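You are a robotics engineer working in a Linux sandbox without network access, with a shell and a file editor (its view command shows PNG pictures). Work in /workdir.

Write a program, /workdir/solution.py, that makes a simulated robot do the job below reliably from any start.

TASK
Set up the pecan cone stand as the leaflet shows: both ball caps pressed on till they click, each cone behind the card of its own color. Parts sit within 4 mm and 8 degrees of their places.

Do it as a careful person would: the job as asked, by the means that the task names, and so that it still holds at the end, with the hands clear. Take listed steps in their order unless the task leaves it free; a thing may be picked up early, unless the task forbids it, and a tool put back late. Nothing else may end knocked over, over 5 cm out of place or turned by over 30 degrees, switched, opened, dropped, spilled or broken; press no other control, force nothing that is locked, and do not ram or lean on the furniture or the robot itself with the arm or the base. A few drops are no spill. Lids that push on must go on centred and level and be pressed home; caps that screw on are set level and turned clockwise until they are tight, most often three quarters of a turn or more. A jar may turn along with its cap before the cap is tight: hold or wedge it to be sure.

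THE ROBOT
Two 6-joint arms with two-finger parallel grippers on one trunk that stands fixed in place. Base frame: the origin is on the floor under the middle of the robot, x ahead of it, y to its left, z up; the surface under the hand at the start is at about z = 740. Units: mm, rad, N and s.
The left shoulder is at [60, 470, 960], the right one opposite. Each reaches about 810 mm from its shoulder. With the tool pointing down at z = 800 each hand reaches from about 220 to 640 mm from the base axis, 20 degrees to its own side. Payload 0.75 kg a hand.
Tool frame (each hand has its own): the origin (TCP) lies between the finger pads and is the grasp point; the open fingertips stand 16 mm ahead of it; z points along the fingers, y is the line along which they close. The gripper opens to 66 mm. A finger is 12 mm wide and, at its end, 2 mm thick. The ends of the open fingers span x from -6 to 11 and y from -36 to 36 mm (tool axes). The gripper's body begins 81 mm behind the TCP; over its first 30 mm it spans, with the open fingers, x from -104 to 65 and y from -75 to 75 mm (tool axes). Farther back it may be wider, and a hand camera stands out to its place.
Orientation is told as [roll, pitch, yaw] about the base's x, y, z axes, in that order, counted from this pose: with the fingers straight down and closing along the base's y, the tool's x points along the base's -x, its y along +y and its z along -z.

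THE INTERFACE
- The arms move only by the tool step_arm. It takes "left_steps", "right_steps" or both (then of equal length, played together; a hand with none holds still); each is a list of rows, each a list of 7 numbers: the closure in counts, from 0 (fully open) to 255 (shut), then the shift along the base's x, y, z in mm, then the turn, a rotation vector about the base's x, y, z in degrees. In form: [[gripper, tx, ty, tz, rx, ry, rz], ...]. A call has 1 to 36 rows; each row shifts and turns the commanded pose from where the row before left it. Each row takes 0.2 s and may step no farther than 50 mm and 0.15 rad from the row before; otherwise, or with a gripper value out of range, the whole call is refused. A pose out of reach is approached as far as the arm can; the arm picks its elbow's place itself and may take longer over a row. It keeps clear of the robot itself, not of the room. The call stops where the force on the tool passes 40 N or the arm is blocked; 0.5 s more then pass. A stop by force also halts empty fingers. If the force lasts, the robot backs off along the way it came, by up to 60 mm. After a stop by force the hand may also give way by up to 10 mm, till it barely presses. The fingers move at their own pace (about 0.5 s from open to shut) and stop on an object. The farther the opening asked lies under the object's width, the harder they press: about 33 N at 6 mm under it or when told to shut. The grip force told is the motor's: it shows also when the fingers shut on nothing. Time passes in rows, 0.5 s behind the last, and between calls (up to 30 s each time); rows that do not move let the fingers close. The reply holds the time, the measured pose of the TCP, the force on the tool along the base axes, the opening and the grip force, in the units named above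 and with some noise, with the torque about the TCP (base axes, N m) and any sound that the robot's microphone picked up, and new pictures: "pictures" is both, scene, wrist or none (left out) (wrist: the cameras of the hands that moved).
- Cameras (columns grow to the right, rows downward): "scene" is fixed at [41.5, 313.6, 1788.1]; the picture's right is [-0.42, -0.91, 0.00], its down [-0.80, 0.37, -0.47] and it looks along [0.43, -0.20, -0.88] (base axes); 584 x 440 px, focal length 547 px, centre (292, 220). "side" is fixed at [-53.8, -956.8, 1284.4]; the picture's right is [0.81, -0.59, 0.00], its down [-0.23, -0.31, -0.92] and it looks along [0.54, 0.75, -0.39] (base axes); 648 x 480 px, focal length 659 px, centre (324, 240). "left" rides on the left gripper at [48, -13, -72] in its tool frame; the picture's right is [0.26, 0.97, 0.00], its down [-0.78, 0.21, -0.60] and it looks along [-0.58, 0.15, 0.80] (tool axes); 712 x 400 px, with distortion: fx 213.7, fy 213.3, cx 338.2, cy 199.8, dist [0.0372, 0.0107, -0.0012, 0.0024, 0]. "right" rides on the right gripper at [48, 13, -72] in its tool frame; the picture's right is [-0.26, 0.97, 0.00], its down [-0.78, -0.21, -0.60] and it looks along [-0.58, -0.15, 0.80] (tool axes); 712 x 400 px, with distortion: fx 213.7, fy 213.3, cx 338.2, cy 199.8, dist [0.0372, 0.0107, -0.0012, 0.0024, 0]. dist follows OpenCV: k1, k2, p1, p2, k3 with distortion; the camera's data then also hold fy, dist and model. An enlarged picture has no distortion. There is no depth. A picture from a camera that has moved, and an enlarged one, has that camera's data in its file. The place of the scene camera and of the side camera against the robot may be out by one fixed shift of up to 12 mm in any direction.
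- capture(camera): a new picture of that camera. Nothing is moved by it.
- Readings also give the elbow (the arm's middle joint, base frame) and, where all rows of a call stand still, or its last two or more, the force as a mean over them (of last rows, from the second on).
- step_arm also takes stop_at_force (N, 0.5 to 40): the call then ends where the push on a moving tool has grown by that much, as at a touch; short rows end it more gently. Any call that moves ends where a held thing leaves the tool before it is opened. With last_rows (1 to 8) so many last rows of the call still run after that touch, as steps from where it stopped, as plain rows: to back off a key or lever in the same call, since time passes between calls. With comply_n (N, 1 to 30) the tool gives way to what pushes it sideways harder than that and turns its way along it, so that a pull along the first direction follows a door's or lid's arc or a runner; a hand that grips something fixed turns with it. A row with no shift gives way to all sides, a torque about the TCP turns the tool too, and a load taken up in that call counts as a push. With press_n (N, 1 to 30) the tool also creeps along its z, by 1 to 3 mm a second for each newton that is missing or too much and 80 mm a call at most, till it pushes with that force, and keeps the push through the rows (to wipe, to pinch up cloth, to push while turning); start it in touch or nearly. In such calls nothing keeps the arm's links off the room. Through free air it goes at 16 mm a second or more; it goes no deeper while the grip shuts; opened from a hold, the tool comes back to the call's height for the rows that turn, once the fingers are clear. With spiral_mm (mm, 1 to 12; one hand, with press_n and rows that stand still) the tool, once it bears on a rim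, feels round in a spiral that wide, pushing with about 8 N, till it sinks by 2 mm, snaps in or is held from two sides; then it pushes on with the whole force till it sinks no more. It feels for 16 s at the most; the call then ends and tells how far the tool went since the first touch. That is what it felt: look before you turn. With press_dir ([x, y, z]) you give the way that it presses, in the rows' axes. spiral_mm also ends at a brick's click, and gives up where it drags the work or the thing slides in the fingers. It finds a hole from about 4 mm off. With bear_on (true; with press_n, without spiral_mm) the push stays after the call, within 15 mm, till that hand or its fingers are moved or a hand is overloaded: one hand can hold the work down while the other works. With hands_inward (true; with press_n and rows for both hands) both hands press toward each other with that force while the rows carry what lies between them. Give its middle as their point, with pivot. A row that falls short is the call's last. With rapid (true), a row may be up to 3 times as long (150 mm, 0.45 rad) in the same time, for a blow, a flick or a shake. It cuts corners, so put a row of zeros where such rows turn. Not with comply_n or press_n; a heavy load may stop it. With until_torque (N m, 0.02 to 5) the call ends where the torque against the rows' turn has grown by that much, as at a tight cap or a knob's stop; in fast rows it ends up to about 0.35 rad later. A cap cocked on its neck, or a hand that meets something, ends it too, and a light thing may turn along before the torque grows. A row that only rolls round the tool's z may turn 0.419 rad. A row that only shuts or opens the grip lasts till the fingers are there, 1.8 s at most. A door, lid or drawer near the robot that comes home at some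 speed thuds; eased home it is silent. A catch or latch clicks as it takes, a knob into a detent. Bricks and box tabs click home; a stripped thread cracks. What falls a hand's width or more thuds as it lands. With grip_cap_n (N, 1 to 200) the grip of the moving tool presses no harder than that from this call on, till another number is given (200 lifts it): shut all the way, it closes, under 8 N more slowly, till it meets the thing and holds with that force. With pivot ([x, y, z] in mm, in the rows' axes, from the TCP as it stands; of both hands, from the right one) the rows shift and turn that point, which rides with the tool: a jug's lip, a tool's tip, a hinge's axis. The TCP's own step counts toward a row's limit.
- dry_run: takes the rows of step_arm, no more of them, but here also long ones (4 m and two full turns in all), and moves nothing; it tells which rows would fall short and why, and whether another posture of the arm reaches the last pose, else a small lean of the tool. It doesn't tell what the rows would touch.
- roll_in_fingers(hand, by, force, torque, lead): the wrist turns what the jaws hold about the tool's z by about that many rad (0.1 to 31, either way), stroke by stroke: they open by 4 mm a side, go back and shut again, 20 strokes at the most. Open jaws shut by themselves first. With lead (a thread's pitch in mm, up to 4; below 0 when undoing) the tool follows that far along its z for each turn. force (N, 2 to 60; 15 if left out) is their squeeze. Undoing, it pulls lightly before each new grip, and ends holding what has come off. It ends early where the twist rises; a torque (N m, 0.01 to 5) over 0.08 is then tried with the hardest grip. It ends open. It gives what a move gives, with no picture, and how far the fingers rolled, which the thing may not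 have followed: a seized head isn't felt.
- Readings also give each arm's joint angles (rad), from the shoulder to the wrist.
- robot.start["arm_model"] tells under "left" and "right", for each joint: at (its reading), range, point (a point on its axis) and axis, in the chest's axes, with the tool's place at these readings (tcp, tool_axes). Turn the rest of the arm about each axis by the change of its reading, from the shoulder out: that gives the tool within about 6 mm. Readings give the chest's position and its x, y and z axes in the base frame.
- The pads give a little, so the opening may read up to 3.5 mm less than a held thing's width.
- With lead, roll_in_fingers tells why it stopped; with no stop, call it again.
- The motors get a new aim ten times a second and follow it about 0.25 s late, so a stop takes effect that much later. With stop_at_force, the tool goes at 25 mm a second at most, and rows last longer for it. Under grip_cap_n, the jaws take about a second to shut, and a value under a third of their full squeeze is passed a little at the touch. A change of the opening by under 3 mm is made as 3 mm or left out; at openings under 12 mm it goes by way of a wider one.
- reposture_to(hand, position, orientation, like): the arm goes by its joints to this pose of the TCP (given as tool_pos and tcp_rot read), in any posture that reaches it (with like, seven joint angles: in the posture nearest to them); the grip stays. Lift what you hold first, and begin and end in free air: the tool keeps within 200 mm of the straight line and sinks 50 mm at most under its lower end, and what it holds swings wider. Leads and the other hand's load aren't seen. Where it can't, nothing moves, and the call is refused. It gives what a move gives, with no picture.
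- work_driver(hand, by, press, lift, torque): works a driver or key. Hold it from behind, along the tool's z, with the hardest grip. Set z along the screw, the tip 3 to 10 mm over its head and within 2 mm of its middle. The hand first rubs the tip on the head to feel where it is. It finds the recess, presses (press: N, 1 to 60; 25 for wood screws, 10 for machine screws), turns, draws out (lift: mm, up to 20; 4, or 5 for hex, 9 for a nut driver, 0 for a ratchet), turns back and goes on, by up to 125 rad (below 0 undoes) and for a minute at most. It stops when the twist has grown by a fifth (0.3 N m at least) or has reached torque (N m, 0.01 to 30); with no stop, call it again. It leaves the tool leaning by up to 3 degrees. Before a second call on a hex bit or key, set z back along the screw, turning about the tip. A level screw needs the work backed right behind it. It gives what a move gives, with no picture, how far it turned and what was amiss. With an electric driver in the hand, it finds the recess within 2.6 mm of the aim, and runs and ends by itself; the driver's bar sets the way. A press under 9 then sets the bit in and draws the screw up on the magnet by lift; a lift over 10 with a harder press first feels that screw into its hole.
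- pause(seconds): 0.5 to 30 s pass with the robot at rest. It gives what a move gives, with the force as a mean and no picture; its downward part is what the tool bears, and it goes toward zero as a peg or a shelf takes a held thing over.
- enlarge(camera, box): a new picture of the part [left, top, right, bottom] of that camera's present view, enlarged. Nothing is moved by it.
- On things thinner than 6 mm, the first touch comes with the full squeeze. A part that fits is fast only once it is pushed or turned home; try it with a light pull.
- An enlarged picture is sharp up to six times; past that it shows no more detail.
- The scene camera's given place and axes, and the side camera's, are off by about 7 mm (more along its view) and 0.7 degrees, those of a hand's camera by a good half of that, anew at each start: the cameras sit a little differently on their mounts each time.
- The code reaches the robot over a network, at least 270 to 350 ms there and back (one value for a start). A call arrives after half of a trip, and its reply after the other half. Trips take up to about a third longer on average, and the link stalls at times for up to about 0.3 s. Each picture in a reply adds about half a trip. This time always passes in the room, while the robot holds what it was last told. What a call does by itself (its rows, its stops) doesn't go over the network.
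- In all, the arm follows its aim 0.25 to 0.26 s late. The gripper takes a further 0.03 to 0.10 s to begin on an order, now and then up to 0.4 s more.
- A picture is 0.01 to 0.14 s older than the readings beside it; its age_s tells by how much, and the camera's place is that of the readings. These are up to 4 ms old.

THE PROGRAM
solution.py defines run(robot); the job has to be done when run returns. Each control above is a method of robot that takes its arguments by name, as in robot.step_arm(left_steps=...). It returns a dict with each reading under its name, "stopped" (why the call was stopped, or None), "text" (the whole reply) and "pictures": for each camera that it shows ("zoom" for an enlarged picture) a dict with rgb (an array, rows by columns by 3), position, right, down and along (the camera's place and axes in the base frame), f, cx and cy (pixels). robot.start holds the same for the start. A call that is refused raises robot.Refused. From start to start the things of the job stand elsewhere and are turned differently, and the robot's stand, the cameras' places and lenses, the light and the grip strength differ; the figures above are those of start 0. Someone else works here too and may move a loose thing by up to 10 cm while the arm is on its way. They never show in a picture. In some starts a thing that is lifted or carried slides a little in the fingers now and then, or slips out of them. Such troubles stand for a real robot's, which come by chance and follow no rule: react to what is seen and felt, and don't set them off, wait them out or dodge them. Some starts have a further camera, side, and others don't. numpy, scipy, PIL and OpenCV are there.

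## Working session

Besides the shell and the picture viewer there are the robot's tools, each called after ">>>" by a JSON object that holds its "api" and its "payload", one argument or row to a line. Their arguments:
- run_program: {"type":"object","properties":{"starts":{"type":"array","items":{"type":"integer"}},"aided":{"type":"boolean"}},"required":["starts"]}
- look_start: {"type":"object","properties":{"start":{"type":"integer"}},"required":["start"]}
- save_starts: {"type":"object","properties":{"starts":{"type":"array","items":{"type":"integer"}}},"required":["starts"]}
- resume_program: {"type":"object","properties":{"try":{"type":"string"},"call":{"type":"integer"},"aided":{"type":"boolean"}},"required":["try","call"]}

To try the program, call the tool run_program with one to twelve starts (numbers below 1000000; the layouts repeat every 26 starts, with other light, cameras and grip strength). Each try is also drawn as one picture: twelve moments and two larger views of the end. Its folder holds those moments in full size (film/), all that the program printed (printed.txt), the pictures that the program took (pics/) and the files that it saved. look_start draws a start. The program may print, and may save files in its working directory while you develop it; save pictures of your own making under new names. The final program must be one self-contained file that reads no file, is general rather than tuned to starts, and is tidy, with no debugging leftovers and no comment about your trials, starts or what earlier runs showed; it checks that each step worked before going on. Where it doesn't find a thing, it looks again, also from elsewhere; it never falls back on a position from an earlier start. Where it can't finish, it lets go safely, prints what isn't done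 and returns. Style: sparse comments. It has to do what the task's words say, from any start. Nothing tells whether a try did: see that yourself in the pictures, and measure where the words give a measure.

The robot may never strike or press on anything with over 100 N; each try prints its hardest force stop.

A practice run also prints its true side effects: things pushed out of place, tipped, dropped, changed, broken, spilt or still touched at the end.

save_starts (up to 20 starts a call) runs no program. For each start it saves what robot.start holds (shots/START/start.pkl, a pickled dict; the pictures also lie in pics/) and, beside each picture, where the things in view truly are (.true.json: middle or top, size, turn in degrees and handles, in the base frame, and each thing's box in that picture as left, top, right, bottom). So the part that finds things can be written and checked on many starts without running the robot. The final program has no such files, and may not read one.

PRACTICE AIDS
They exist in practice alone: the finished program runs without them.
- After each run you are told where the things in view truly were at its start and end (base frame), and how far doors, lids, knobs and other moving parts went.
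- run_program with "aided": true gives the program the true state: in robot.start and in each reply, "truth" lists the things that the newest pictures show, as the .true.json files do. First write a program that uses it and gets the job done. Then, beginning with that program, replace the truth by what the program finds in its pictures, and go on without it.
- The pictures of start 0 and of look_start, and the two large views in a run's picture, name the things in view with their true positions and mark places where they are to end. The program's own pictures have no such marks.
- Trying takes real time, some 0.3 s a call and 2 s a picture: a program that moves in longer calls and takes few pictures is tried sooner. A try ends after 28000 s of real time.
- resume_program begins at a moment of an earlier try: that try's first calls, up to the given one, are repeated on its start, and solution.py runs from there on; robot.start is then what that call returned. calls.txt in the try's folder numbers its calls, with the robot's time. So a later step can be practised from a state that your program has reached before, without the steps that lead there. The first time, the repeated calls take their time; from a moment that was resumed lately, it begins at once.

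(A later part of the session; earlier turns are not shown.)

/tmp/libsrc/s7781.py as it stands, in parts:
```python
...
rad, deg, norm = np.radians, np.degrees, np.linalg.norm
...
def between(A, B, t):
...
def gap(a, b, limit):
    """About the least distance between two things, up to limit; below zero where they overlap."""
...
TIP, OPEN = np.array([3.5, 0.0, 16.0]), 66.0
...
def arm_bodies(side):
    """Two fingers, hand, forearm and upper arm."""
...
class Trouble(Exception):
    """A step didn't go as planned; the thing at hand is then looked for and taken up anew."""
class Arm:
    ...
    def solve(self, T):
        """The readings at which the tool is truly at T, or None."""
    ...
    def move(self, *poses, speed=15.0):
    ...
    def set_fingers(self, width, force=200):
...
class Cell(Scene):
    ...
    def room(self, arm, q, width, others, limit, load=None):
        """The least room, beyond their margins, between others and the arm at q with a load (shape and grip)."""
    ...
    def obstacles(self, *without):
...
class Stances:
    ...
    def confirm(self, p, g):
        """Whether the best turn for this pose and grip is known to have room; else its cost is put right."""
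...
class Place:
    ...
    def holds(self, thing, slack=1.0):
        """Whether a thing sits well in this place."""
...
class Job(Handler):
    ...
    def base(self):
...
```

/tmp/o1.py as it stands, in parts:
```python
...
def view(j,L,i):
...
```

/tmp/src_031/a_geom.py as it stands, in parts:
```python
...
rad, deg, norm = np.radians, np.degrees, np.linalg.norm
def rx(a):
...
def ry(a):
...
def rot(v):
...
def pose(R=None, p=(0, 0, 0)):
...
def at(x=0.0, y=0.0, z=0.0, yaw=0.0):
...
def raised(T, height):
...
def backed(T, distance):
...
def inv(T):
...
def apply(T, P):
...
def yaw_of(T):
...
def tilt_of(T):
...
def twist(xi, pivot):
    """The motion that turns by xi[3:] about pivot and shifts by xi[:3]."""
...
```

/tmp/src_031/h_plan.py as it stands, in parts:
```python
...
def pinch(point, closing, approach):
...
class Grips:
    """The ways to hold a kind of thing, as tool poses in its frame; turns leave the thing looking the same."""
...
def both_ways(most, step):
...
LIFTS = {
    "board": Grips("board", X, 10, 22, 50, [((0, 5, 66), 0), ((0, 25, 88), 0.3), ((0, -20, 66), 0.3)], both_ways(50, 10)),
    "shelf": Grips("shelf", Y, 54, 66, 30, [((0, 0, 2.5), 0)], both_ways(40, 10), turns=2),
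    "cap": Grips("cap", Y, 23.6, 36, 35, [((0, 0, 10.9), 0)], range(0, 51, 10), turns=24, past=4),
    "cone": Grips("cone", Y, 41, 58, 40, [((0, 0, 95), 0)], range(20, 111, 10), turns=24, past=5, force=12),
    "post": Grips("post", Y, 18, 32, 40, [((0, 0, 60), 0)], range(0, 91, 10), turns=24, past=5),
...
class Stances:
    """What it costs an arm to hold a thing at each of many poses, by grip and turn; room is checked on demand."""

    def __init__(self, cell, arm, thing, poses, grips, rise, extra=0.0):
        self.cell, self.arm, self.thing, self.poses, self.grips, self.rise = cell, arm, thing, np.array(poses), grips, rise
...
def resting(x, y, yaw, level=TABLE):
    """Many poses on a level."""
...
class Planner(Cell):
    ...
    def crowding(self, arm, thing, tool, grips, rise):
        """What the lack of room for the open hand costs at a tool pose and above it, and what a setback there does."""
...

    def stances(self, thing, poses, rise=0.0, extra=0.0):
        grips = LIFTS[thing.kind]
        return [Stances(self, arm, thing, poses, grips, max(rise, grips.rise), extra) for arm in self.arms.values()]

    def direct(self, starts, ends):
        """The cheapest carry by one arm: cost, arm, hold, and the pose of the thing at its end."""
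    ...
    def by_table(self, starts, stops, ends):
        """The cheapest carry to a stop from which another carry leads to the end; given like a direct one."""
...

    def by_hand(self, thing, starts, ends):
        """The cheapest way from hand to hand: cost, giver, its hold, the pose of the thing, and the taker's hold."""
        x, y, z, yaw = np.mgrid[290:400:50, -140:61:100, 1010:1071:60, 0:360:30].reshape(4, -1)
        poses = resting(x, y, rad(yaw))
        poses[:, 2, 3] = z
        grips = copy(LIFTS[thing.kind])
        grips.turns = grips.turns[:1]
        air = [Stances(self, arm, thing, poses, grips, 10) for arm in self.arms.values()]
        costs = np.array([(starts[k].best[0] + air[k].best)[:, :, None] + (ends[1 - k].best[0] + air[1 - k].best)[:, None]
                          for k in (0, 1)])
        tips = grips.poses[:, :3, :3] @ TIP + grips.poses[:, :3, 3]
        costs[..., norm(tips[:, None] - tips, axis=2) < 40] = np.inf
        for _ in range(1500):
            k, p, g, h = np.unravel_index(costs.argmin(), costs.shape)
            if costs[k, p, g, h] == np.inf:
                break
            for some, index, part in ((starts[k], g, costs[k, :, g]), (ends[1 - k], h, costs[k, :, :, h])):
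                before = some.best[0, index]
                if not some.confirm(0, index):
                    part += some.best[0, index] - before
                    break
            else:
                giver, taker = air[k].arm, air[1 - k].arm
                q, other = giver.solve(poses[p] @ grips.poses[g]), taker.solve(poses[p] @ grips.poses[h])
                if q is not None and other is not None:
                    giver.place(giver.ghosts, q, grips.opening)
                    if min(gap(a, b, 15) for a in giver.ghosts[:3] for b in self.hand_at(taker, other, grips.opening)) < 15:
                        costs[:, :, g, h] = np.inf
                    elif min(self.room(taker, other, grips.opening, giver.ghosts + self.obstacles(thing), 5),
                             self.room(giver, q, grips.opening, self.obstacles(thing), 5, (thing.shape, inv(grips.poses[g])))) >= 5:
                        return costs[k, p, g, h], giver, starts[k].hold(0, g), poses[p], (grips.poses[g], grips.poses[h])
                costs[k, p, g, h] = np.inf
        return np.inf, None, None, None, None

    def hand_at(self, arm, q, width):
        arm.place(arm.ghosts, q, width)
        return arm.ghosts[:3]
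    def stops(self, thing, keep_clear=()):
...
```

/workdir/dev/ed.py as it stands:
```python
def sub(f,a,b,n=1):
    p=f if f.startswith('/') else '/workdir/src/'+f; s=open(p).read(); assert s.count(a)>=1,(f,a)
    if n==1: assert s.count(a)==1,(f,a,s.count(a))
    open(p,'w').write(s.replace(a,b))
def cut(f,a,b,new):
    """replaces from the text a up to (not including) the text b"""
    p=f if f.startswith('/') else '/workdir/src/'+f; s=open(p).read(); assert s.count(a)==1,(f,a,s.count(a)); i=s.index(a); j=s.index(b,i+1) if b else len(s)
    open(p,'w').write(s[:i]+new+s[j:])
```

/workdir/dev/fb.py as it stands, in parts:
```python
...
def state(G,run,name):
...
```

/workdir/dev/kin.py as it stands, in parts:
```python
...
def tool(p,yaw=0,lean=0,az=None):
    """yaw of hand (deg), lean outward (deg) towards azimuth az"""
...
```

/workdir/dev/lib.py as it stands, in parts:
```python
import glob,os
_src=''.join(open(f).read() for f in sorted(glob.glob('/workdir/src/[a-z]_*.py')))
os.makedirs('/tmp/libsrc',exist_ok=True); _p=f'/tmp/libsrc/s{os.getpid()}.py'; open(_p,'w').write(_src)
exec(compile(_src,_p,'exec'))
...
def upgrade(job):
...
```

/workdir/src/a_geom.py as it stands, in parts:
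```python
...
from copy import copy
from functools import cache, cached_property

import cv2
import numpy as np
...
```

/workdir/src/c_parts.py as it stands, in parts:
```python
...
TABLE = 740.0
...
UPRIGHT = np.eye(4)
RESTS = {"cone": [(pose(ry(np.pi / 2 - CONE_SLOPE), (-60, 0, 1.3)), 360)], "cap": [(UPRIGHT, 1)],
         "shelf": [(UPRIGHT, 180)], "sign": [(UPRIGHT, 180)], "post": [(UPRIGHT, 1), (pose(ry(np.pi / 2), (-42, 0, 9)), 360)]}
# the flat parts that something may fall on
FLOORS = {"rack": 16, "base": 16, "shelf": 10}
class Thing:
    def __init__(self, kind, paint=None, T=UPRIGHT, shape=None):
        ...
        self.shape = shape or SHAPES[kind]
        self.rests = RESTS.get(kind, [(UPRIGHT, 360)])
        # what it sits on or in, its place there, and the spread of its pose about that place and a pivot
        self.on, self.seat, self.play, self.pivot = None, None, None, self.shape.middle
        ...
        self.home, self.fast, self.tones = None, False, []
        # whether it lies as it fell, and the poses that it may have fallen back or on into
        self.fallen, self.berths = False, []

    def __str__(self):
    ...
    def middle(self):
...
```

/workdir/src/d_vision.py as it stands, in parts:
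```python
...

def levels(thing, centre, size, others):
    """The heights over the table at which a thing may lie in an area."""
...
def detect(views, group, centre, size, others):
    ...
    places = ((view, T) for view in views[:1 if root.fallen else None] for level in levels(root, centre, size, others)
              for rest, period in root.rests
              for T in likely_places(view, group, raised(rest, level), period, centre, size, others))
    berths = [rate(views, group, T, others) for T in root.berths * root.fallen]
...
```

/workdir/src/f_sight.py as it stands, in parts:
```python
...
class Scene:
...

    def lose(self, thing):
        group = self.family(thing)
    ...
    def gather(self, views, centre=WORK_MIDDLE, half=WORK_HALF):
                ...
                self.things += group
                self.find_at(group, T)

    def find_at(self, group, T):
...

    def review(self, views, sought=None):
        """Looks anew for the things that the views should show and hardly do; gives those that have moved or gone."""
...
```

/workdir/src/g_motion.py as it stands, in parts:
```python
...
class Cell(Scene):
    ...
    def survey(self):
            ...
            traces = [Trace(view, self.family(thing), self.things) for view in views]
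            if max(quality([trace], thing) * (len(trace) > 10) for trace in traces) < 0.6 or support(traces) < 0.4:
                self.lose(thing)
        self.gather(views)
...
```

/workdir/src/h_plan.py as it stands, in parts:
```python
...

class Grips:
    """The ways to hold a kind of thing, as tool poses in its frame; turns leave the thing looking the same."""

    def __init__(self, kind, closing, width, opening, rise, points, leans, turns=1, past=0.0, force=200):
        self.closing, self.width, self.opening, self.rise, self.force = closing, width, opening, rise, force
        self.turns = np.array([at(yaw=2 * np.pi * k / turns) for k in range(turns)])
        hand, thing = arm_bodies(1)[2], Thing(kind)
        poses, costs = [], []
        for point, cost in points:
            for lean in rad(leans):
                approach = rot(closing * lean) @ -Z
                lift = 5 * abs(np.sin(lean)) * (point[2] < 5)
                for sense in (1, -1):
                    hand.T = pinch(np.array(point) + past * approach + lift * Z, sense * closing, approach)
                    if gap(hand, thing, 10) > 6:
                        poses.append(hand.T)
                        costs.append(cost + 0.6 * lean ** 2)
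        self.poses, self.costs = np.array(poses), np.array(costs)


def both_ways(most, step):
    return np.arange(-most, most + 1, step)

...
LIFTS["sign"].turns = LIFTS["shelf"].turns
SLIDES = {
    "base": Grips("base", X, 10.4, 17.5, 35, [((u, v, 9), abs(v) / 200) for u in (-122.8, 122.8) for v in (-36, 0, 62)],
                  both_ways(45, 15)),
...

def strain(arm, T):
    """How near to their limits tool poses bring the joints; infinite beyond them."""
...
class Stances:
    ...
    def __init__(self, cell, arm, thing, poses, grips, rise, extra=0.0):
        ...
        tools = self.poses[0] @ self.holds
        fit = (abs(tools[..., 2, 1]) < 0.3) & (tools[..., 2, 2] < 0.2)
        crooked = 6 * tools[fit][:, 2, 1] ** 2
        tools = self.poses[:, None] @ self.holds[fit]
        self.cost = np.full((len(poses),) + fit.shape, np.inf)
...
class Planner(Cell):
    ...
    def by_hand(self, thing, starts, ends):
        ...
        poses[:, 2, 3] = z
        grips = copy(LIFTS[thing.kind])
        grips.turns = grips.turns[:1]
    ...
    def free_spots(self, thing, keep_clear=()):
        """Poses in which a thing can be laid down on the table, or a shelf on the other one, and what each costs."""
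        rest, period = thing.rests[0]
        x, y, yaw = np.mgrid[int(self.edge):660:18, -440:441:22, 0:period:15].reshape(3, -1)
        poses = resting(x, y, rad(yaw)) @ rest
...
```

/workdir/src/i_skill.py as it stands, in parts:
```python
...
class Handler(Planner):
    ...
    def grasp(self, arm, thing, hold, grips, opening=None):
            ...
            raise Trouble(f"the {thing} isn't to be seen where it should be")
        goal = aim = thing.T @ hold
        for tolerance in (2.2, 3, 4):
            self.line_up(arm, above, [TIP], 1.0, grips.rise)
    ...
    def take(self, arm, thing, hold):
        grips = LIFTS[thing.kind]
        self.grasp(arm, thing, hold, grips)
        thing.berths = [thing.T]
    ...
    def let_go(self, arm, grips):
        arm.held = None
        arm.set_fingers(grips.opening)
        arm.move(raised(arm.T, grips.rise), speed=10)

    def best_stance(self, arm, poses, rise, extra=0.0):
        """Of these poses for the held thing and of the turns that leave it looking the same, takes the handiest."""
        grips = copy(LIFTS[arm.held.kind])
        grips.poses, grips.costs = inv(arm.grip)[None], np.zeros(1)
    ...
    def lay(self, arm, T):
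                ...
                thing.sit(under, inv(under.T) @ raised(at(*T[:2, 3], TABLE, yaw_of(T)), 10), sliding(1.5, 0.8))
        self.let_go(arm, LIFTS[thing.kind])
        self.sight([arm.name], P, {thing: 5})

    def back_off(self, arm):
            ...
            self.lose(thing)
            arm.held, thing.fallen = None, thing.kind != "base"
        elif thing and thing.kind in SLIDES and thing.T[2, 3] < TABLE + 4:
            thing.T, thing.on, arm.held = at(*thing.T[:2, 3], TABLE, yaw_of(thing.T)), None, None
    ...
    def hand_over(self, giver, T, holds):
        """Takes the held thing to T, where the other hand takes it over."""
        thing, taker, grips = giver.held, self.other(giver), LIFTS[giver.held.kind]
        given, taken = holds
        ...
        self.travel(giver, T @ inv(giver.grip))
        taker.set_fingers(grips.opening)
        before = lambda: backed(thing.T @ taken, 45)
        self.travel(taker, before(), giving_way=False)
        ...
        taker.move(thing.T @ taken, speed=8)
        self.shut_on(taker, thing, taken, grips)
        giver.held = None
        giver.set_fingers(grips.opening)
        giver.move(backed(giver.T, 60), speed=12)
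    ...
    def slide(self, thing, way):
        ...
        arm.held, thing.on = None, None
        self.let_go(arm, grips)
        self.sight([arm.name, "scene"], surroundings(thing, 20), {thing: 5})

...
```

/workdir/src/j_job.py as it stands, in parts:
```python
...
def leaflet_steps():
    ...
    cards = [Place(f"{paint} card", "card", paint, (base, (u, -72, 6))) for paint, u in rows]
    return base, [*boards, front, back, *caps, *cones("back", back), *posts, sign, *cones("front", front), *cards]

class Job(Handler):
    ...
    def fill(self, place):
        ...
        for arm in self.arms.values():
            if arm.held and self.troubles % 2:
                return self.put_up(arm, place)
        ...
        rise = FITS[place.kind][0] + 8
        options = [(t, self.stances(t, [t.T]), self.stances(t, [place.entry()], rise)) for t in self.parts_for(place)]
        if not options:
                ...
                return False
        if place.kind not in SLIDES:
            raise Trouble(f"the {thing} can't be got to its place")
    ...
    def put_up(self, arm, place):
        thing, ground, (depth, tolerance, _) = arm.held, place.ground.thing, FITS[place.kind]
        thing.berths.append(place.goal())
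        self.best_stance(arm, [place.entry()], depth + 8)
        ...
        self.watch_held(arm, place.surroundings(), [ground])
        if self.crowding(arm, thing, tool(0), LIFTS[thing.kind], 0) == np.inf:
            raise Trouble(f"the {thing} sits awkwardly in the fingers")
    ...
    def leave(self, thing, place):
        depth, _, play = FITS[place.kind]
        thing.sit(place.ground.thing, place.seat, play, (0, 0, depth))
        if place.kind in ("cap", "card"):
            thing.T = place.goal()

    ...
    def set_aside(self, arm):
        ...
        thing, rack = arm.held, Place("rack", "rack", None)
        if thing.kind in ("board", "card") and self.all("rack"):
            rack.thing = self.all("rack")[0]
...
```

View /tmp/v.jpg

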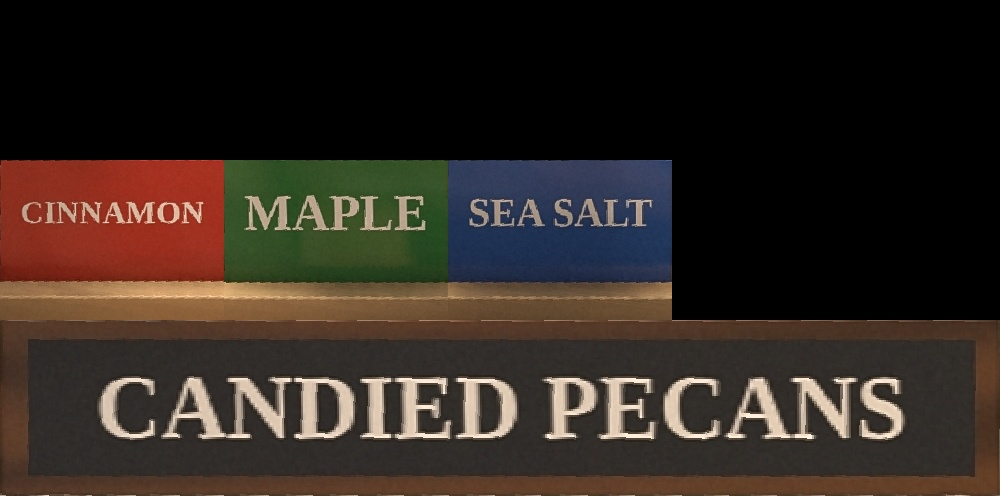

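```bash
cd /workdir && python3 - <<'EOF'
import sys; sys.path.insert(0,'dev')
from ed import *
cut('c_parts.py','RESTS = {"cone"','# the flat parts that','''RESTS = {"base": [(UPRIGHT, 360)], "rack": [(UPRIGHT, 360)], "leaflet": [(UPRIGHT, 360)], "shelf": [(UPRIGHT, 180)],
         "cap": [(UPRIGHT, 1)], "cone": [(pose(ry(np.pi / 2 - CONE_SLOPE), (-60, 0, 1.3)), 360)],
         "post": [(UPRIGHT, 1), (pose(ry(np.pi / 2), (-42, 0, 9)), 360)],
         "board": [(UPRIGHT, 360), *((pose(ry(s * np.pi / 2), (-66 * s, 0, 5)), 360) for s in (1, -1))],
         "sign": [(UPRIGHT, 180), (pose(rx(np.pi / 2), (0, 22, 8)), 180)],
         "card": [(UPRIGHT, 180), (pose(rx(np.pi / 2), (0, 20, 1)), 180)]}
# a blank patch of the face (x and z), where there would be print if the thing were upside down
BLANKS = {"sign": np.s_[-11:-5:0.5, 15:29:0.5], "card": np.s_[-20:20:0.5, 10:17:0.5]}
''')
sub('c_parts.py','        self.rests = RESTS.get(kind, [(UPRIGHT, 360)])\n','')
sub('c_parts.py','''        # whether it lies as it fell, and the poses that it may have fallen back or on into
        self.fallen, self.berths = False, []
''','''        # which of its rests it is in, whether it lies loosely as it fell, and the poses that it may have fallen into
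        self.rest, self.fallen, self.berths = 0, False, []
''')
sub('d_vision.py','for rest, period in root.rests\n','for rest, period in RESTS[root.kind][:None if root.fallen else 1]\n')
sub('d_vision.py','def levels(thing','''def upside_down(view, thing):
    """Whether the print on a card or sign that lies flat runs the other way than its pose has it."""
    x, z = np.mgrid[BLANKS[thing.kind]].reshape(2, -1)
    patch = np.c_[x, 0 * x + thing.shape.box_half[1], z]
    mirrored = thing.shape.middle + (patch - thing.shape.middle) * [-1, 1, -1]
    here, there = (tone(view.smooth[view.pixels(apply(thing.T, P))[:2]])[:, 0].std() for P in (patch, mirrored))
    return here > there


def levels(thing''')
cut('f_sight.py','    def lose(self, thing):','    def review(self','''    def lose(self, thing, fallen=True):
        group = self.family(thing)
        self.things, thing.on = [t for t in self.things if t not in group], None
        thing.fallen = fallen and thing.kind not in ("base", "rack")
        self.lost.append(group)

    def gather(self, views, centre=WORK_MIDDLE, half=WORK_HALF):
        """Adds those of the lost things that show in the views; for a fallen one, the first has to be a hand's."""
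        for group in [group for group in self.lost if views[0].camera in self.arms or not group[0].fallen]:
            sure, T = detect(views, group, centre, half, self.things)
            if sure > 0.68:
                self.lost.remove(group)
                self.things += group
                self.find_at(group, T, views[0])

    def find_at(self, group, T, view):
        """Notes where a thing has turned up, how it lies and on what."""
        put(group, T)
        thing, rests = group[0], [rest for rest, _ in RESTS[group[0].kind]]
        thing.on, thing.rest = None, int(np.argmin([tilt_of(T @ inv(rest)) for rest in rests]))
        if thing.rest and thing.kind in BLANKS and upside_down(view, thing):
            thing.T = thing.T @ twist(np.r_[0, 0, 0, np.pi * Y], thing.shape.middle)
        floors = [t for t in self.things if t.kind in FLOORS and t.middle[2] < thing.middle[2] - 4 and gap(thing, t, 3) < 3]
        lie = thing.T @ inv(rests[thing.rest])
        if floors and thing.fallen:
            thing.on = max(floors, key=lambda t: t.middle[2])
        elif tilt_of(lie) < rad(4) and abs(lie[2, 3] - TABLE) < 3.5:
            put(group, at(*lie[:2, 3], TABLE, yaw_of(lie)) @ rests[thing.rest])
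            thing.fallen = False

''')
sub('f_sight.py','self.find_at(group, T)\n                changed','self.find_at(group, T, views[0])\n                changed')
sub('g_motion.py','''support(traces) < 0.4:
                self.lose(thing)''','''support(traces) < 0.4:
                self.lose(thing, fallen=False)''')
sub('i_skill.py','''            arm.held, thing.fallen = None, thing.kind != "base"
''','''            arm.held = None
''')
# grips
cut('h_plan.py','class Grips:','def both_ways','''class Grips:
    """The ways to hold a kind of thing, as tool poses in its frame; turns leave the thing looking the same."""

    def __init__(self, kind, closing, width, opening, rise, points, leans, turns=1, past=0.0, force=200, ups=(Z,)):
        self.closing, self.width, self.opening, self.rise, self.force = closing, width, opening, rise, force
        self.turns = np.array([at(yaw=2 * np.pi * k / turns) for k in range(turns)])
        hand, thing = arm_bodies(1)[2], Thing(kind)
        half = thing.shape.box_half @ abs(ups[0])
        # to get hold of something very thin, the fingertips have to go on down till they touch what it lies on
        self.sink = 3.3 * (half < 2)
        poses, costs = [], []
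        for (point, cost), up, lean, sense in product(points, ups, rad(leans), (1, -1)):
            approach = rot(closing * lean) @ -up
            lift = 5 * abs(np.sin(lean)) * ((point - thing.shape.middle) @ up + half < 4)
            hand.T = pinch(point + past * approach + lift * up, sense * closing, approach)
            if gap(hand, thing, 10) > 6:
                poses.append(hand.T)
                costs.append(cost + 0.6 * lean ** 2)
        self.poses, self.costs = np.array(poses), np.array(costs)


''')
sub('a_geom.py','from functools import cache, cached_property\n','from functools import cache, cached_property\nfrom itertools import product\n')
sub('h_plan.py','''SLIDES = {
''','''# what has toppled is taken by its edges
EDGES = {
    "board": Grips("board", Y, 58, 66, 35, [((0, 35, 95), 0)], both_ways(50, 10), ups=(X, -X)),
    "sign": Grips("sign", Z, 44, 56, 35, [((x, 0, 22), 0) for x in (-34, 34)], both_ways(45, 15), turns=2, past=2, ups=(Y,)),
    "card": Grips("card", X, 56, 66, 25, [((0, 1.5, 27), 0)], (35, 42, 49, -35, -42, -49), turns=2, force=8, ups=(Y,))}
SLIDES = {
''')
sub('h_plan.py','def strain(arm, T):','''def lifts(thing):
    return EDGES[thing.kind] if thing.rest and thing.kind in EDGES else LIFTS[thing.kind]


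def strain(arm, T):''')
sub('h_plan.py','''        fit = (abs(tools[..., 2, 1]) < 0.3) & (tools[..., 2, 2] < 0.2)
        crooked = 6 * tools[fit][:, 2, 1] ** 2
''','''        slant = abs(tools[..., 2, 1]) * (1 - grips.closing[2])
        fit = (slant < 0.3) & (tools[..., 2, 2] < 0.2)
        crooked = 6 * slant[fit] ** 2
''')
sub('h_plan.py','        grips = LIFTS[thing.kind]\n        return [Stances','        grips = lifts(thing)\n        return [Stances')
sub('h_plan.py','grips = copy(LIFTS[thing.kind])','grips = copy(lifts(thing))')
sub('h_plan.py','rest, period = thing.rests[0]','rest, period = RESTS[thing.kind][thing.rest * (thing.kind in EDGES)]')
sub('h_plan.py','np.mgrid[int(self.edge):660:18, -440:441:22, 0:period:15]','np.mgrid[int(self.edge):660:18, -440:441:22, 0:360 if thing.rest else period:15]')
sub('i_skill.py','        grips = LIFTS[thing.kind]\n        self.grasp','        grips = lifts(thing)\n        self.grasp')
sub('i_skill.py','copy(LIFTS[arm.held.kind])','copy(lifts(arm.held))')
sub('i_skill.py','self.let_go(arm, LIFTS[thing.kind])','self.let_go(arm, lifts(thing))')
sub('i_skill.py','self.other(giver), LIFTS[giver.held.kind]','self.other(giver), lifts(giver.held)')
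sub('i_skill.py','        goal = aim = thing.T @ hold\n','        goal = aim = raised(thing.T @ hold, -grips.sink)\n')
sub('i_skill.py','''        arm.move(raised(arm.T, grips.rise), speed=10)

    def best''','''        arm.move(backed(arm.T, grips.rise) if abs(arm.T[2, 1]) > 0.7 else raised(arm.T, grips.rise), speed=10)

    def best''')
sub('j_job.py','''        thing, ground, (depth, tolerance, _) = arm.held, place.ground.thing, FITS[place.kind]
''','''        thing, grips, ground, (depth, tolerance, _) = arm.held, lifts(arm.held), place.ground.thing, FITS[place.kind]
''')
sub('j_job.py','self.crowding(arm, thing, tool(0), LIFTS[thing.kind], 0)','self.crowding(arm, thing, tool(0), grips, 0)')
sub('j_job.py','        self.let_go(arm, LIFTS[thing.kind])\n        thing.fast','        self.let_go(arm, grips)\n        thing.fast')
sub('j_job.py','LIFTS[arm.held.kind])','lifts(arm.held))')
sub('j_job.py','''        thing.sit(place.ground.thing, place.seat, play, (0, 0, depth))
''','''        thing.sit(place.ground.thing, place.seat, play, (0, 0, depth))
        thing.rest = 0
''')
sub('j_job.py','if place.kind not in SLIDES:','if place.kind not in SLIDES or thing.rest:')
sub('j_job.py','''if thing.kind in ("board", "card") and self.all("rack"):''','''if thing.kind in ("board", "card") and not thing.rest and self.all("rack"):''')
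EOF
cat > /tmp/a5.py <<'EOF'
import sys,time; sys.path.insert(0,'/workdir/dev')
from lib import *; from fb import *; import glob
rng=np.random.default_rng(0)
print({k:len(g.poses) for k,g in EDGES.items()},{k:len(g.poses) for k,g in LIFTS.items()})
for kind,name,fn in (('board','left end board','f012'),('sign','sign','f066'),('card','blue card','f092')):
    res=[]
    for trial in range(14):
        job,views,focus=state(globals(),'031_start60',fn); job.setbacks=[]
        for a in job.arms.values(): a.held=None
        place=[p for p in job.places if p.name==name][0]; t=[t for t in job.all(kind,place.paint) if t.on is not job.base][0]
        if kind=='sign':
            for p in job.places:
                if p.kind=='post' and not p.thing:
                    p.thing=[t for t in job.all('post') if t.on is not job.base][0]; job.leave(p.thing,p); p.thing.T=p.goal()
        k=rng.integers(1,len(RESTS[kind])); rack=job.all('rack')[0]
        for _ in range(200):
            xy=t.middle[:2]+rng.normal(size=2)*60 if _==0 else c+rng.normal(size=2)*60
            if _==0: c=t.middle[:2].copy()
            lev=16*(abs(apply(inv(rack.T),np.r_[xy,0])[:2])<[115,78]).all()
            t.T=at(*xy,TABLE+lev,rng.uniform(0,6.28))@RESTS[kind][k][0]
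            if min(gap(t,o,5) for o in job.things if o is not t)>-0.1: break
        t.rest=k; t.on=rack if lev else None; t.fallen=True; t0=time.time()
        st,en=job.stances(t,[t.T]),job.stances(t,[place.entry()],FITS[kind][0]+8)
        cost,arm,hold,_=job.direct(st,en); how='d'
        if cost==np.inf: cost,arm,hold,_=job.by_table(st,job.stops(t),en); how='t'
        res.append(f"{how}{lev}:{cost:.1f}"+('' if cost<99 else f"(s{min(s.best.min() for s in st):.0f} e{min(s.best.min() for s in en):.0f})"))
    print(kind,*res)
EOF
export OMP_NUM_THREADS=1; python3 /tmp/a5.py
```

```text
{'board': 42, 'sign': 24, 'card': 12} {'board': 61, 'shelf': 18, 'cap': 12, 'cone': 20, 'post': 20, 'sign': 62, 'card': 14}
board t16:inf(s0 e0) t16:inf(s0 e0) t16:inf(s0 e0) t16:inf(s0 e0) t16:inf(s0 e0) t16:inf(s0 e0) t16:inf(s0 e0) t16:inf(s0 e0) t16:inf(s0 e0) t0:inf(sinf e0) t0:inf(s0 e0) t16:inf(s0 e0) t16:inf(s0 e0) t16:inf(s0 e0)
sign d16:0.8 t0:inf(sinf e0) d16:0.9 t0:inf(sinf e0) d0:0.7 d16:0.8 t0:inf(sinf e0) d16:0.6 t0:inf(sinf e0) t0:inf(sinf e0) d16:0.4 d16:0.9 t0:inf(sinf e0) t0:inf(sinf e0)
card t0:inf(s0 einf) t16:inf(s0 einf) t16:inf(s0 einf) t16:inf(s0 einf) t16:inf(s1 einf) t16:inf(s0 einf) t16:inf(s0 einf) t0:inf(s0 einf) t0:inf(s0 einf) t16:inf(s0 einf) t16:inf(s0 einf) t0:inf(s0 einf) t0:inf(s0 einf) t0:inf(s0 einf)
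```

```bash
cd /workdir && cat > /tmp/a6.py <<'EOF'
import sys,time; sys.path.insert(0,'/workdir/dev')
from lib import *; from fb import *; import glob
for kind,name,fn in (('board','left end board','f012'),('board','right end board','f012'),('card','blue card','f092'),('card','green card','f092')):
    job,views,focus=state(globals(),'031_start60',fn); job.setbacks=[]
    place=[p for p in job.places if p.name==name][0]; t=[t for t in job.all(kind,place.paint) if t.on is not job.base][0]; t.rest=1
    print(name,job.base.T[:2,3],deg(yaw_of(job.base.T)))
    for s in job.stances(t,[place.entry()],FITS[kind][0]+8):
        out=[]
        for g in range(len(s.grips.poses)):
            c0=s.best[0,g]
            if c0==np.inf: continue
            while s.best[0,g]<np.inf and not s.confirm(0,g): pass
            H=s.grips.poses[g]; out.append(f"{np.round(H[:3,2],1).tolist()}{'+' if H[:3,1]@s.grips.closing>0 else '-'}:{c0:.1f}/{s.best[0,g]:.1f}".replace(' ',''))
            if kind=='card' and s.arm.name=='right':
                T=place.entry()@s.holds[g,(strain(s.arm,place.entry()@s.holds[g])).argmin()]; q=s.arm.solve(T); s.arm.place(s.arm.ghosts,q,66)
                out.append(str([(i,str(o),round(gap(p,o,5),1)) for i,p in enumerate(s.arm.ghosts) for o in job.obstacles(t) if gap(p,o,5)<p.margin]))
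        print(' ',s.arm.name,*out)
EOF
export OMP_NUM_THREADS=1; python3 /tmp/a6.py | cut -c1-900
```

```text
left end board [393.42  10.37] -36.490324037230494
  left [1.0,0.0,0.2]-:0.5/inf [1.0,0.0,0.0]-:0.4/inf [1.0,0.0,-0.2]-:0.4/inf [0.9,0.0,-0.3]-:0.3/1.1 [0.9,0.0,-0.5]+:0.5/0.5 [0.9,0.0,-0.5]-:0.1/0.8 [0.8,0.0,-0.6]+:0.5/0.5 [0.8,0.0,-0.6]-:0.4/1.1 [0.6,0.0,-0.8]+:0.9/0.9 [0.6,0.0,-0.8]-:0.9/0.9
  right
right end board [393.42  10.37] -36.490324037230494
  left [0.9,0.0,-0.3]+:0.5/0.5 [0.9,0.0,-0.3]-:0.4/0.4 [0.6,0.0,-0.8]+:0.3/0.3 [0.6,0.0,-0.8]-:0.3/0.3
  right
blue card [395.    10.17] -36.290226994448155
  left
  right
green card [395.    10.17] -36.290226994448155
  left [0.0,-0.8,-0.6]+:0.3/inf [0.0,-0.8,-0.6]-:0.3/inf [0.0,-0.7,-0.7]+:0.4/inf [0.0,-0.7,-0.7]-:0.4/inf [0.0,-0.7,-0.8]+:0.4/inf [0.0,-0.7,-0.8]-:0.4/inf
  right
```

```bash
cd /workdir && python3 - <<'EOF'
import sys; sys.path.insert(0,'dev')
from ed import *
cut('h_plan.py','# what has toppled is taken','SLIDES = {','''# what has toppled is taken by its edges, and passed to the other hand
EDGES = {
    "board": Grips("board", Y, 58, 66, 35, [((0, 35, 95), 0)], both_ways(45, 15), ups=(X, -X)),
    "sign": Grips("sign", Z, 44, 60, 35, [((x, 0, 22), abs(x) / 60) for x in (-50, 0, 50)], both_ways(45, 15), past=3, ups=(Y,)),
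    "card": Grips("card", X, 56, 66, 25, [((0, 1.5, 16), 0)], both_ways(20, 10), force=8, ups=(Y,))}
''')
sub('h_plan.py','''        slant = abs(tools[..., 2, 1]) * (1 - grips.closing[2])
        fit = (slant < 0.3) & (tools[..., 2, 2] < 0.2)
        crooked = 6 * slant[fit] ** 2
''','''        fit = (abs(tools[..., 2, 1]) <= slant) & (tools[..., 2, 2] < 0.2)
        crooked = 0.5 * (tools[fit][:, 2, 1] / slant) ** 2
''')
sub('h_plan.py','def __init__(self, cell, arm, thing, poses, grips, rise, extra=0.0):','def __init__(self, cell, arm, thing, poses, grips, rise, extra=0.0, slant=0.3):')
sub('h_plan.py','''    def stances(self, thing, poses, rise=0.0, extra=0.0):
        grips = lifts(thing)
''','''    def stances(self, thing, poses, rise=0.0, extra=0.0, grips=None):
        grips = grips or LIFTS[thing.kind]
''')
sub('h_plan.py','rest, period = RESTS[thing.kind][thing.rest * (thing.kind in EDGES)]','rest, period = RESTS[thing.kind][0]')
sub('h_plan.py','0:360 if thing.rest else period:15]','0:period:15]')
cut('h_plan.py','    def by_hand(self','    def hand_at','''    def by_hand(self, thing, starts, ends):
        """The cheapest way from hand to hand: cost, giver, its hold, the pose of the thing, and the holds of both."""
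        x, y, z, yaw = np.mgrid[290:400:50, -140:61:100, 1010:1071:60, 0:360:30].reshape(4, -1)
        poses = resting(x, y, rad(yaw)) @ pose(between(UPRIGHT, RESTS[thing.kind][thing.rest][0], 0.5 * toppled(thing))[:3, :3])
        poses[:, 2, 3] = z
        given, taken = copy(starts[0].grips), copy(ends[0].grips)
        given.turns = taken.turns = given.turns[:1]
        aloft = lambda some, grips: some.best[0] + Stances(self, some.arm, thing, poses, grips, 10,
                                                           slant=0.8 if toppled(thing) else 0.3).best
        costs = np.array([aloft(starts[k], given)[:, :, None] + aloft(ends[1 - k], taken)[:, None] for k in (0, 1)])
        tips = [grips.poses[:, :3, :3] @ TIP + grips.poses[:, :3, 3] for grips in (given, taken)]
        costs[..., norm(tips[0][:, None] - tips[1], axis=2) < 40 * (not toppled(thing))] = np.inf
        for _ in range(1500):
            k, p, g, h = np.unravel_index(costs.argmin(), costs.shape)
            if costs[k, p, g, h] == np.inf:
                break
            for some, index, part in ((starts[k], g, costs[k, :, g]), (ends[1 - k], h, costs[k, :, :, h])):
                before = some.best[0, index]
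                if not some.confirm(0, index):
                    part += some.best[0, index] - before
                    break
            else:
                giver, taker, holds = starts[k].arm, ends[1 - k].arm, (given.poses[g], taken.poses[h])
                q, other = giver.solve(poses[p] @ holds[0]), taker.solve(poses[p] @ holds[1])
                if q is not None and other is not None:
                    hands = self.hand_at(giver, q, given.width), self.hand_at(taker, other, taken.opening)
                    others = self.obstacles(thing)
                    if min(gap(a, b, 15) for a, b in product(*hands)) < 15:
                        costs[:, :, g, h] = np.inf
                    elif min(self.room(taker, other, taken.opening, giver.ghosts + others, 5),
                             self.room(giver, q, given.opening, others, 5, (thing.shape, inv(holds[0])))) >= 5:
                        return costs[k, p, g, h], giver, starts[k].hold(0, g), poses[p], holds
                costs[k, p, g, h] = np.inf
        return np.inf, None, None, None, None

''')
sub('h_plan.py','''def lifts(thing):
    return EDGES[thing.kind] if thing.rest and thing.kind in EDGES else LIFTS[thing.kind]
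''','''def toppled(thing):
    return thing.rest > 0 and thing.kind in EDGES


def lifts(thing):
    return (EDGES if toppled(thing) else LIFTS)[thing.kind]
''')
sub('i_skill.py','''        arm.move(backed(arm.T, grips.rise) if abs(arm.T[2, 1]) > 0.7 else raised(arm.T, grips.rise), speed=10)
''','''        arm.move(raised(arm.T, grips.rise), speed=10)
''')
sub('i_skill.py','''        taker.set_fingers(grips.opening)
''','''        taker.set_fingers(LIFTS[thing.kind].opening)
''')
sub('i_skill.py','''        self.shut_on(taker, thing, taken, grips)
        giver.held = None
''','''        self.shut_on(taker, thing, taken, LIFTS[thing.kind])
        giver.held, thing.rest = None, 0
''')
sub('j_job.py','''        thing, grips, ground, (depth, tolerance, _) = arm.held, lifts(arm.held), place.ground.thing, FITS[place.kind]
''','''        thing, grips, ground, (depth, tolerance, _) = arm.held, LIFTS[place.kind], place.ground.thing, FITS[place.kind]
''')
sub('j_job.py','''        thing.rest = 0
''','')
sub('j_job.py','if place.kind not in SLIDES or thing.rest:','if place.kind not in SLIDES or toppled(thing):')
sub('j_job.py','''if thing.kind in ("board", "card") and not thing.rest and self.all("rack"):''','''if toppled(thing):
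            self.put_down(arm)
        elif thing.kind in ("board", "card") and self.all("rack"):''')
sub('j_job.py','if arm.held and self.troubles % 2:','if arm.held and self.troubles % 2 and not toppled(arm.held):')
cut('j_job.py','        options = [(t, self.stances(t, [t.T])','        if place.kind not in SLIDES','''        options = [(t, self.stances(t, [t.T], grips=lifts(t)), self.stances(t, [place.entry()], rise)) for t in self.parts_for(place)]
        if not options:
            raise Trouble(f"there is no part for the {place.name}")
        upright = [option for option in options if not toppled(option[0])]
        plans = [(*self.direct(starts, ends), thing) for thing, starts, ends in upright]
        if any(plan[0] < np.inf for plan in plans):
            _, arm, hold, _, thing = min(plans, key=lambda plan: plan[0])
            self.take(arm, thing, hold)
            return self.put_up(arm, place)
        for thing, starts, ends in options:
            cost, arm, hold, meeting, holds = self.by_hand(thing, starts, ends)
            if cost < np.inf:
                self.take(arm, thing, hold)
                self.hand_over(arm, meeting, holds)
                return self.put_up(self.other(arm), place)
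        for thing, starts, ends in upright:
            cost, arm, hold, stop = self.by_table(starts, self.stops(thing), ends)
            if cost < np.inf:
                self.take(arm, thing, hold)
                self.lay(arm, stop)
                return False
''')
import re
s=open('/tmp/a5.py').read()
s=s.replace("st,en=job.stances(t,[t.T]),","st,en=job.stances(t,[t.T],grips=lifts(t)),").replace("""cost,arm,hold,_=job.direct(st,en); how='d'
        if cost==np.inf: cost,arm,hold,_=job.by_table(st,job.stops(t),en); how='t'""","cost,arm,*_=job.by_hand(t,st,en); how=arm.name[0] if arm else '-'").replace("""(s{min(s.best.min() for s in st):.0f} e{min(s.best.min() for s in en):.0f})""","""(s{st[0].best.min():.0f},{st[1].best.min():.0f} e{en[0].best.min():.0f},{en[1].best.min():.0f})""").replace("('card','blue card','f092')","('board','right end board','f012'),('card','blue card','f092'),('card','green card','f092'),('card','red card','f092')").replace("range(14)","range(8)")
open('/tmp/a5.py','w').write(s)
EOF
export OMP_NUM_THREADS=1; time python3 /tmp/a5.py
```

```text
{'board': 28, 'sign': 36, 'card': 10} {'board': 61, 'shelf': 18, 'cap': 12, 'cone': 20, 'post': 20, 'sign': 62, 'card': 14}
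board r16:1.4 r16:3.6 r16:1.7 r16:3.1 r16:1.9 r16:3.0 r16:1.7 -16:inf(sinf,1 e0,0)
sign r0:1.9 -0:inf(sinf,inf e0,inf) r0:2.3 -0:inf(sinf,inf e0,inf) r0:1.8 r16:2.1 -0:inf(sinf,inf e0,inf) r0:1.9
board -16:inf(sinf,0 einf,0) -16:inf(sinf,0 einf,0) -16:inf(sinf,0 einf,0) -16:inf(sinf,0 einf,0) -0:inf(sinf,0 einf,0) -0:inf(sinf,0 einf,0) -0:inf(sinf,0 einf,0) -16:inf(sinf,0 einf,0)
card -16:inf(sinf,1 einf,0) -0:inf(sinf,0 einf,0) -0:inf(sinf,1 einf,0) -16:inf(sinf,1 einf,0) -16:inf(sinf,1 einf,0) -16:inf(sinf,1 einf,0) -16:inf(sinf,1 einf,0) -16:inf(sinf,1 einf,0)
card r0:2.1 r0:1.8 r0:2.2 -16:inf(sinf,inf e0,0) r16:2.5 r16:2.5 r16:2.5 -16:inf(sinf,inf e0,0)
card r16:1.7 -16:inf(sinf,inf e0,0) r16:1.7 r16:1.7 r16:1.7 r16:1.7 r16:1.7 r16:1.7
real	0m12.386s
user	0m12.092s
sys	0m0.252s
```

```bash
cd /workdir && python3 - <<'EOF'
import sys; sys.path.insert(0,'dev')
from ed import *
sub('j_job.py','return base, [*boards, front','return base, [*boards[::-1], front')
sub('j_job.py','''        if place.kind not in SLIDES or toppled(thing):
''','''        for slot in [p for p in self.places if p.kind == place.kind == "card" and not p.thing and p is not place]:
            cost, arm, hold, meeting, holds = self.by_hand(thing, options[0][1], self.stances(thing, [slot.entry()], rise))
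            if cost < np.inf:
                self.take(arm, thing, hold)
                self.hand_over(arm, meeting, holds)
                self.put_up(self.other(arm), slot)
                slot.thing, thing.fallen = None, True
                return False
        if place.kind not in SLIDES or toppled(thing):
''')
EOF
sed -n '/    def fill/,/    def put_up/p' src/j_job.py; cat dev/dry.py | head -60
```

```text
    def fill(self, place):
        """Does the next move that gets a part to its place; tells whether it is there."""
        if self.base not in self.things:
            raise Trouble("the stand isn't to be found")
        for arm in self.arms.values():
            if arm.held and self.troubles % 2 and not toppled(arm.held):
                return self.put_up(arm, place)
        self.empty_hands()
        if place.kind == "card":
            self.name_cards()
        for thing in self.all(place.kind, place.paint):
            if thing.fallen and place.holds(thing, 1.5):
                self.leave(thing, place)
        for thing in self.left_at(place):
            stances = self.stances(thing, [place.entry()])
            cost, arm, hold, _ = self.direct(stances, stances)
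            if cost < np.inf:
                arm.set_fingers(LIFTS[thing.kind].opening)
                self.travel(arm, raised(place.entry() @ hold, LIFTS[thing.kind].rise))
                if self.settle(arm, place, thing):
                    return True
        rise = FITS[place.kind][0] + 8
        options = [(t, self.stances(t, [t.T], grips=lifts(t)), self.stances(t, [place.entry()], rise)) for t in self.parts_for(place)]
        if not options:
            raise Trouble(f"there is no part for the {place.name}")
        upright = [option for option in options if not toppled(option[0])]
        plans = [(*self.direct(starts, ends), thing) for thing, starts, ends in upright]
        if any(plan[0] < np.inf for plan in plans):
            _, arm, hold, _, thing = min(plans, key=lambda plan: plan[0])
            self.take(arm, thing, hold)
            return self.put_up(arm, place)
        for thing, starts, ends in options:
            cost, arm, hold, meeting, holds = self.by_hand(thing, starts, ends)
            if cost < np.inf:
                self.take(arm, thing, hold)
                self.hand_over(arm, meeting, holds)
                return self.put_up(self.other(arm), place)
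        for thing, starts, ends in upright:
            cost, arm, hold, stop = self.by_table(starts, self.stops(thing), ends)
            if cost < np.inf:
                self.take(arm, thing, hold)
                self.lay(arm, stop)
                return False
        for slot in [p for p in self.places if p.kind == place.kind == "card" and not p.thing and p is not place]:
            cost, arm, hold, meeting, holds = self.by_hand(thing, options[0][1], self.stances(thing, [slot.entry()], rise))
            if cost < np.inf:
                self.take(arm, thing, hold)
                self.hand_over(arm, meeting, holds)
                self.put_up(self.other(arm), slot)
                slot.thing, thing.fallen = None, True
                return False
        if place.kind not in SLIDES or toppled(thing):
            raise Trouble(f"the {thing} can't be got to its place")
        worth = lambda poses: 3 * np.min([some.best.min(1) for some in self.stances(thing, poses)], 0)
        way = self.way_over_table(thing, worth)
        if way is None or len(way) == 1:
            self.swing(thing)
        else:
            self.slide(thing, way)
        return False

    def put_up(self, arm, place):
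"""dry.py layouts.. : the whole job on the kinematic fake"""
import sys,time,traceback; sys.path.insert(0,'/workdir/dev')
from lib import *; from off import *; from viz import sheet
import fake
class Dry(Job):
    def look(s,cameras,P,focus): s.pics+=len(cameras); return [1]*len(focus)
    def survey(s): return True
    def inspect(s): return True
    def snap(s,*a): s.pics+=1
    def fit(s,v,focus): return [1]*len(focus)
    def review(s,*a): return []
    def look_about(s): pass
    def name_cards(s):
        for c,p in zip(s.all('card'),('blue','red','green')): c.paint=p
    def recover(s): raise RuntimeError(traceback.format_exc())
    def shut_on(s,arm,thing,hold,grips):
        s.robot.stop[arm.name]=grips.width; super().shut_on(arm,thing,hold,grips)
    def note(s,m): s.log.append(m)
    def grasp(s,arm,thing,hold,grips,*a):
        s.note(f'{arm.name[0].upper()}:{thing.kind}{deg(np.arccos(-(thing.T@hold)[2,2])):.0f}'); super().grasp(arm,thing,hold,grips,*a)
    def lay(s,arm,T): s.note(f'lay({T[0,3]:.0f},{T[1,3]:.0f},{T[2,3]-TABLE:.0f})'); super().lay(arm,T)
    def hand_over(s,*a): s.note('hand'); super().hand_over(*a)
    def swing(s,*a): s.note('swing'); super().swing(*a)
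    def slide(s,thing,way):
        s.ims.append(top(s,f'{s.n} slide',[Thing(thing.kind,T=T) for T in way[1::2]])); super().slide(thing,way); s.note(f'slid({thing.T[0,3]:.0f},{thing.T[1,3]:.0f},{deg(yaw_of(thing.T)):.0f})')
    def put_up(s,arm,place):
        r=super().put_up(arm,place); s.note(f'>{deg(np.arccos(-arm.T[2,2])):.0f}'); return r
    def route(s,arm,goal,apart):
        r=super().route(arm,goal,apart)
        if r is None and apart<5:
            load=arm.held and (arm.held.shape,arm.grip); others=s.obstacles(arm.held)+s.other(arm).bodies
            for nm,q in (('from',arm.q),('to',goal)):
                print(nm,arm.name,q.round(2),forward(arm.side,q)[:3,3].round(0),[(o.kind,o.middle.round(0),round(x,1)) for o in others for x in [s.room(arm,q,arm.width,[o],25,load)] if x<20])
        return r
def _push(s,*f): s.snapped=True
Arm.push=_push
_gw=grown_way
def grown_way(*a):
    t=time.time(); r=_gw(*a); c.note(f'[rrt {r and len(r)} {time.time()-t:.0f}s]'); return r
ims=[]
for n in map(int,sys.argv[1:]):
    t0=time.time(); c=scene(globals(),n,Dry); c.log=[]; c.ims=[]; c.n=n; c.pics=0
    try:
        for a in c.arms.values(): c.park(a)
        c.assemble(); res='ok'
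    except Trouble as e: res='TROUBLE '+str(e)
    except Exception: res=traceback.format_exc()
    print(n,res,f'{time.time()-t0:.0f}s calls {c.robot.n} rows {c.robot.rows} pics {c.pics}\n  ',' '.join(c.log),flush=True); ims+=c.ims+[top(c,f'{n} end')]
sheet(ims,f'/tmp/dry{sys.argv[1]}.png',4)
```

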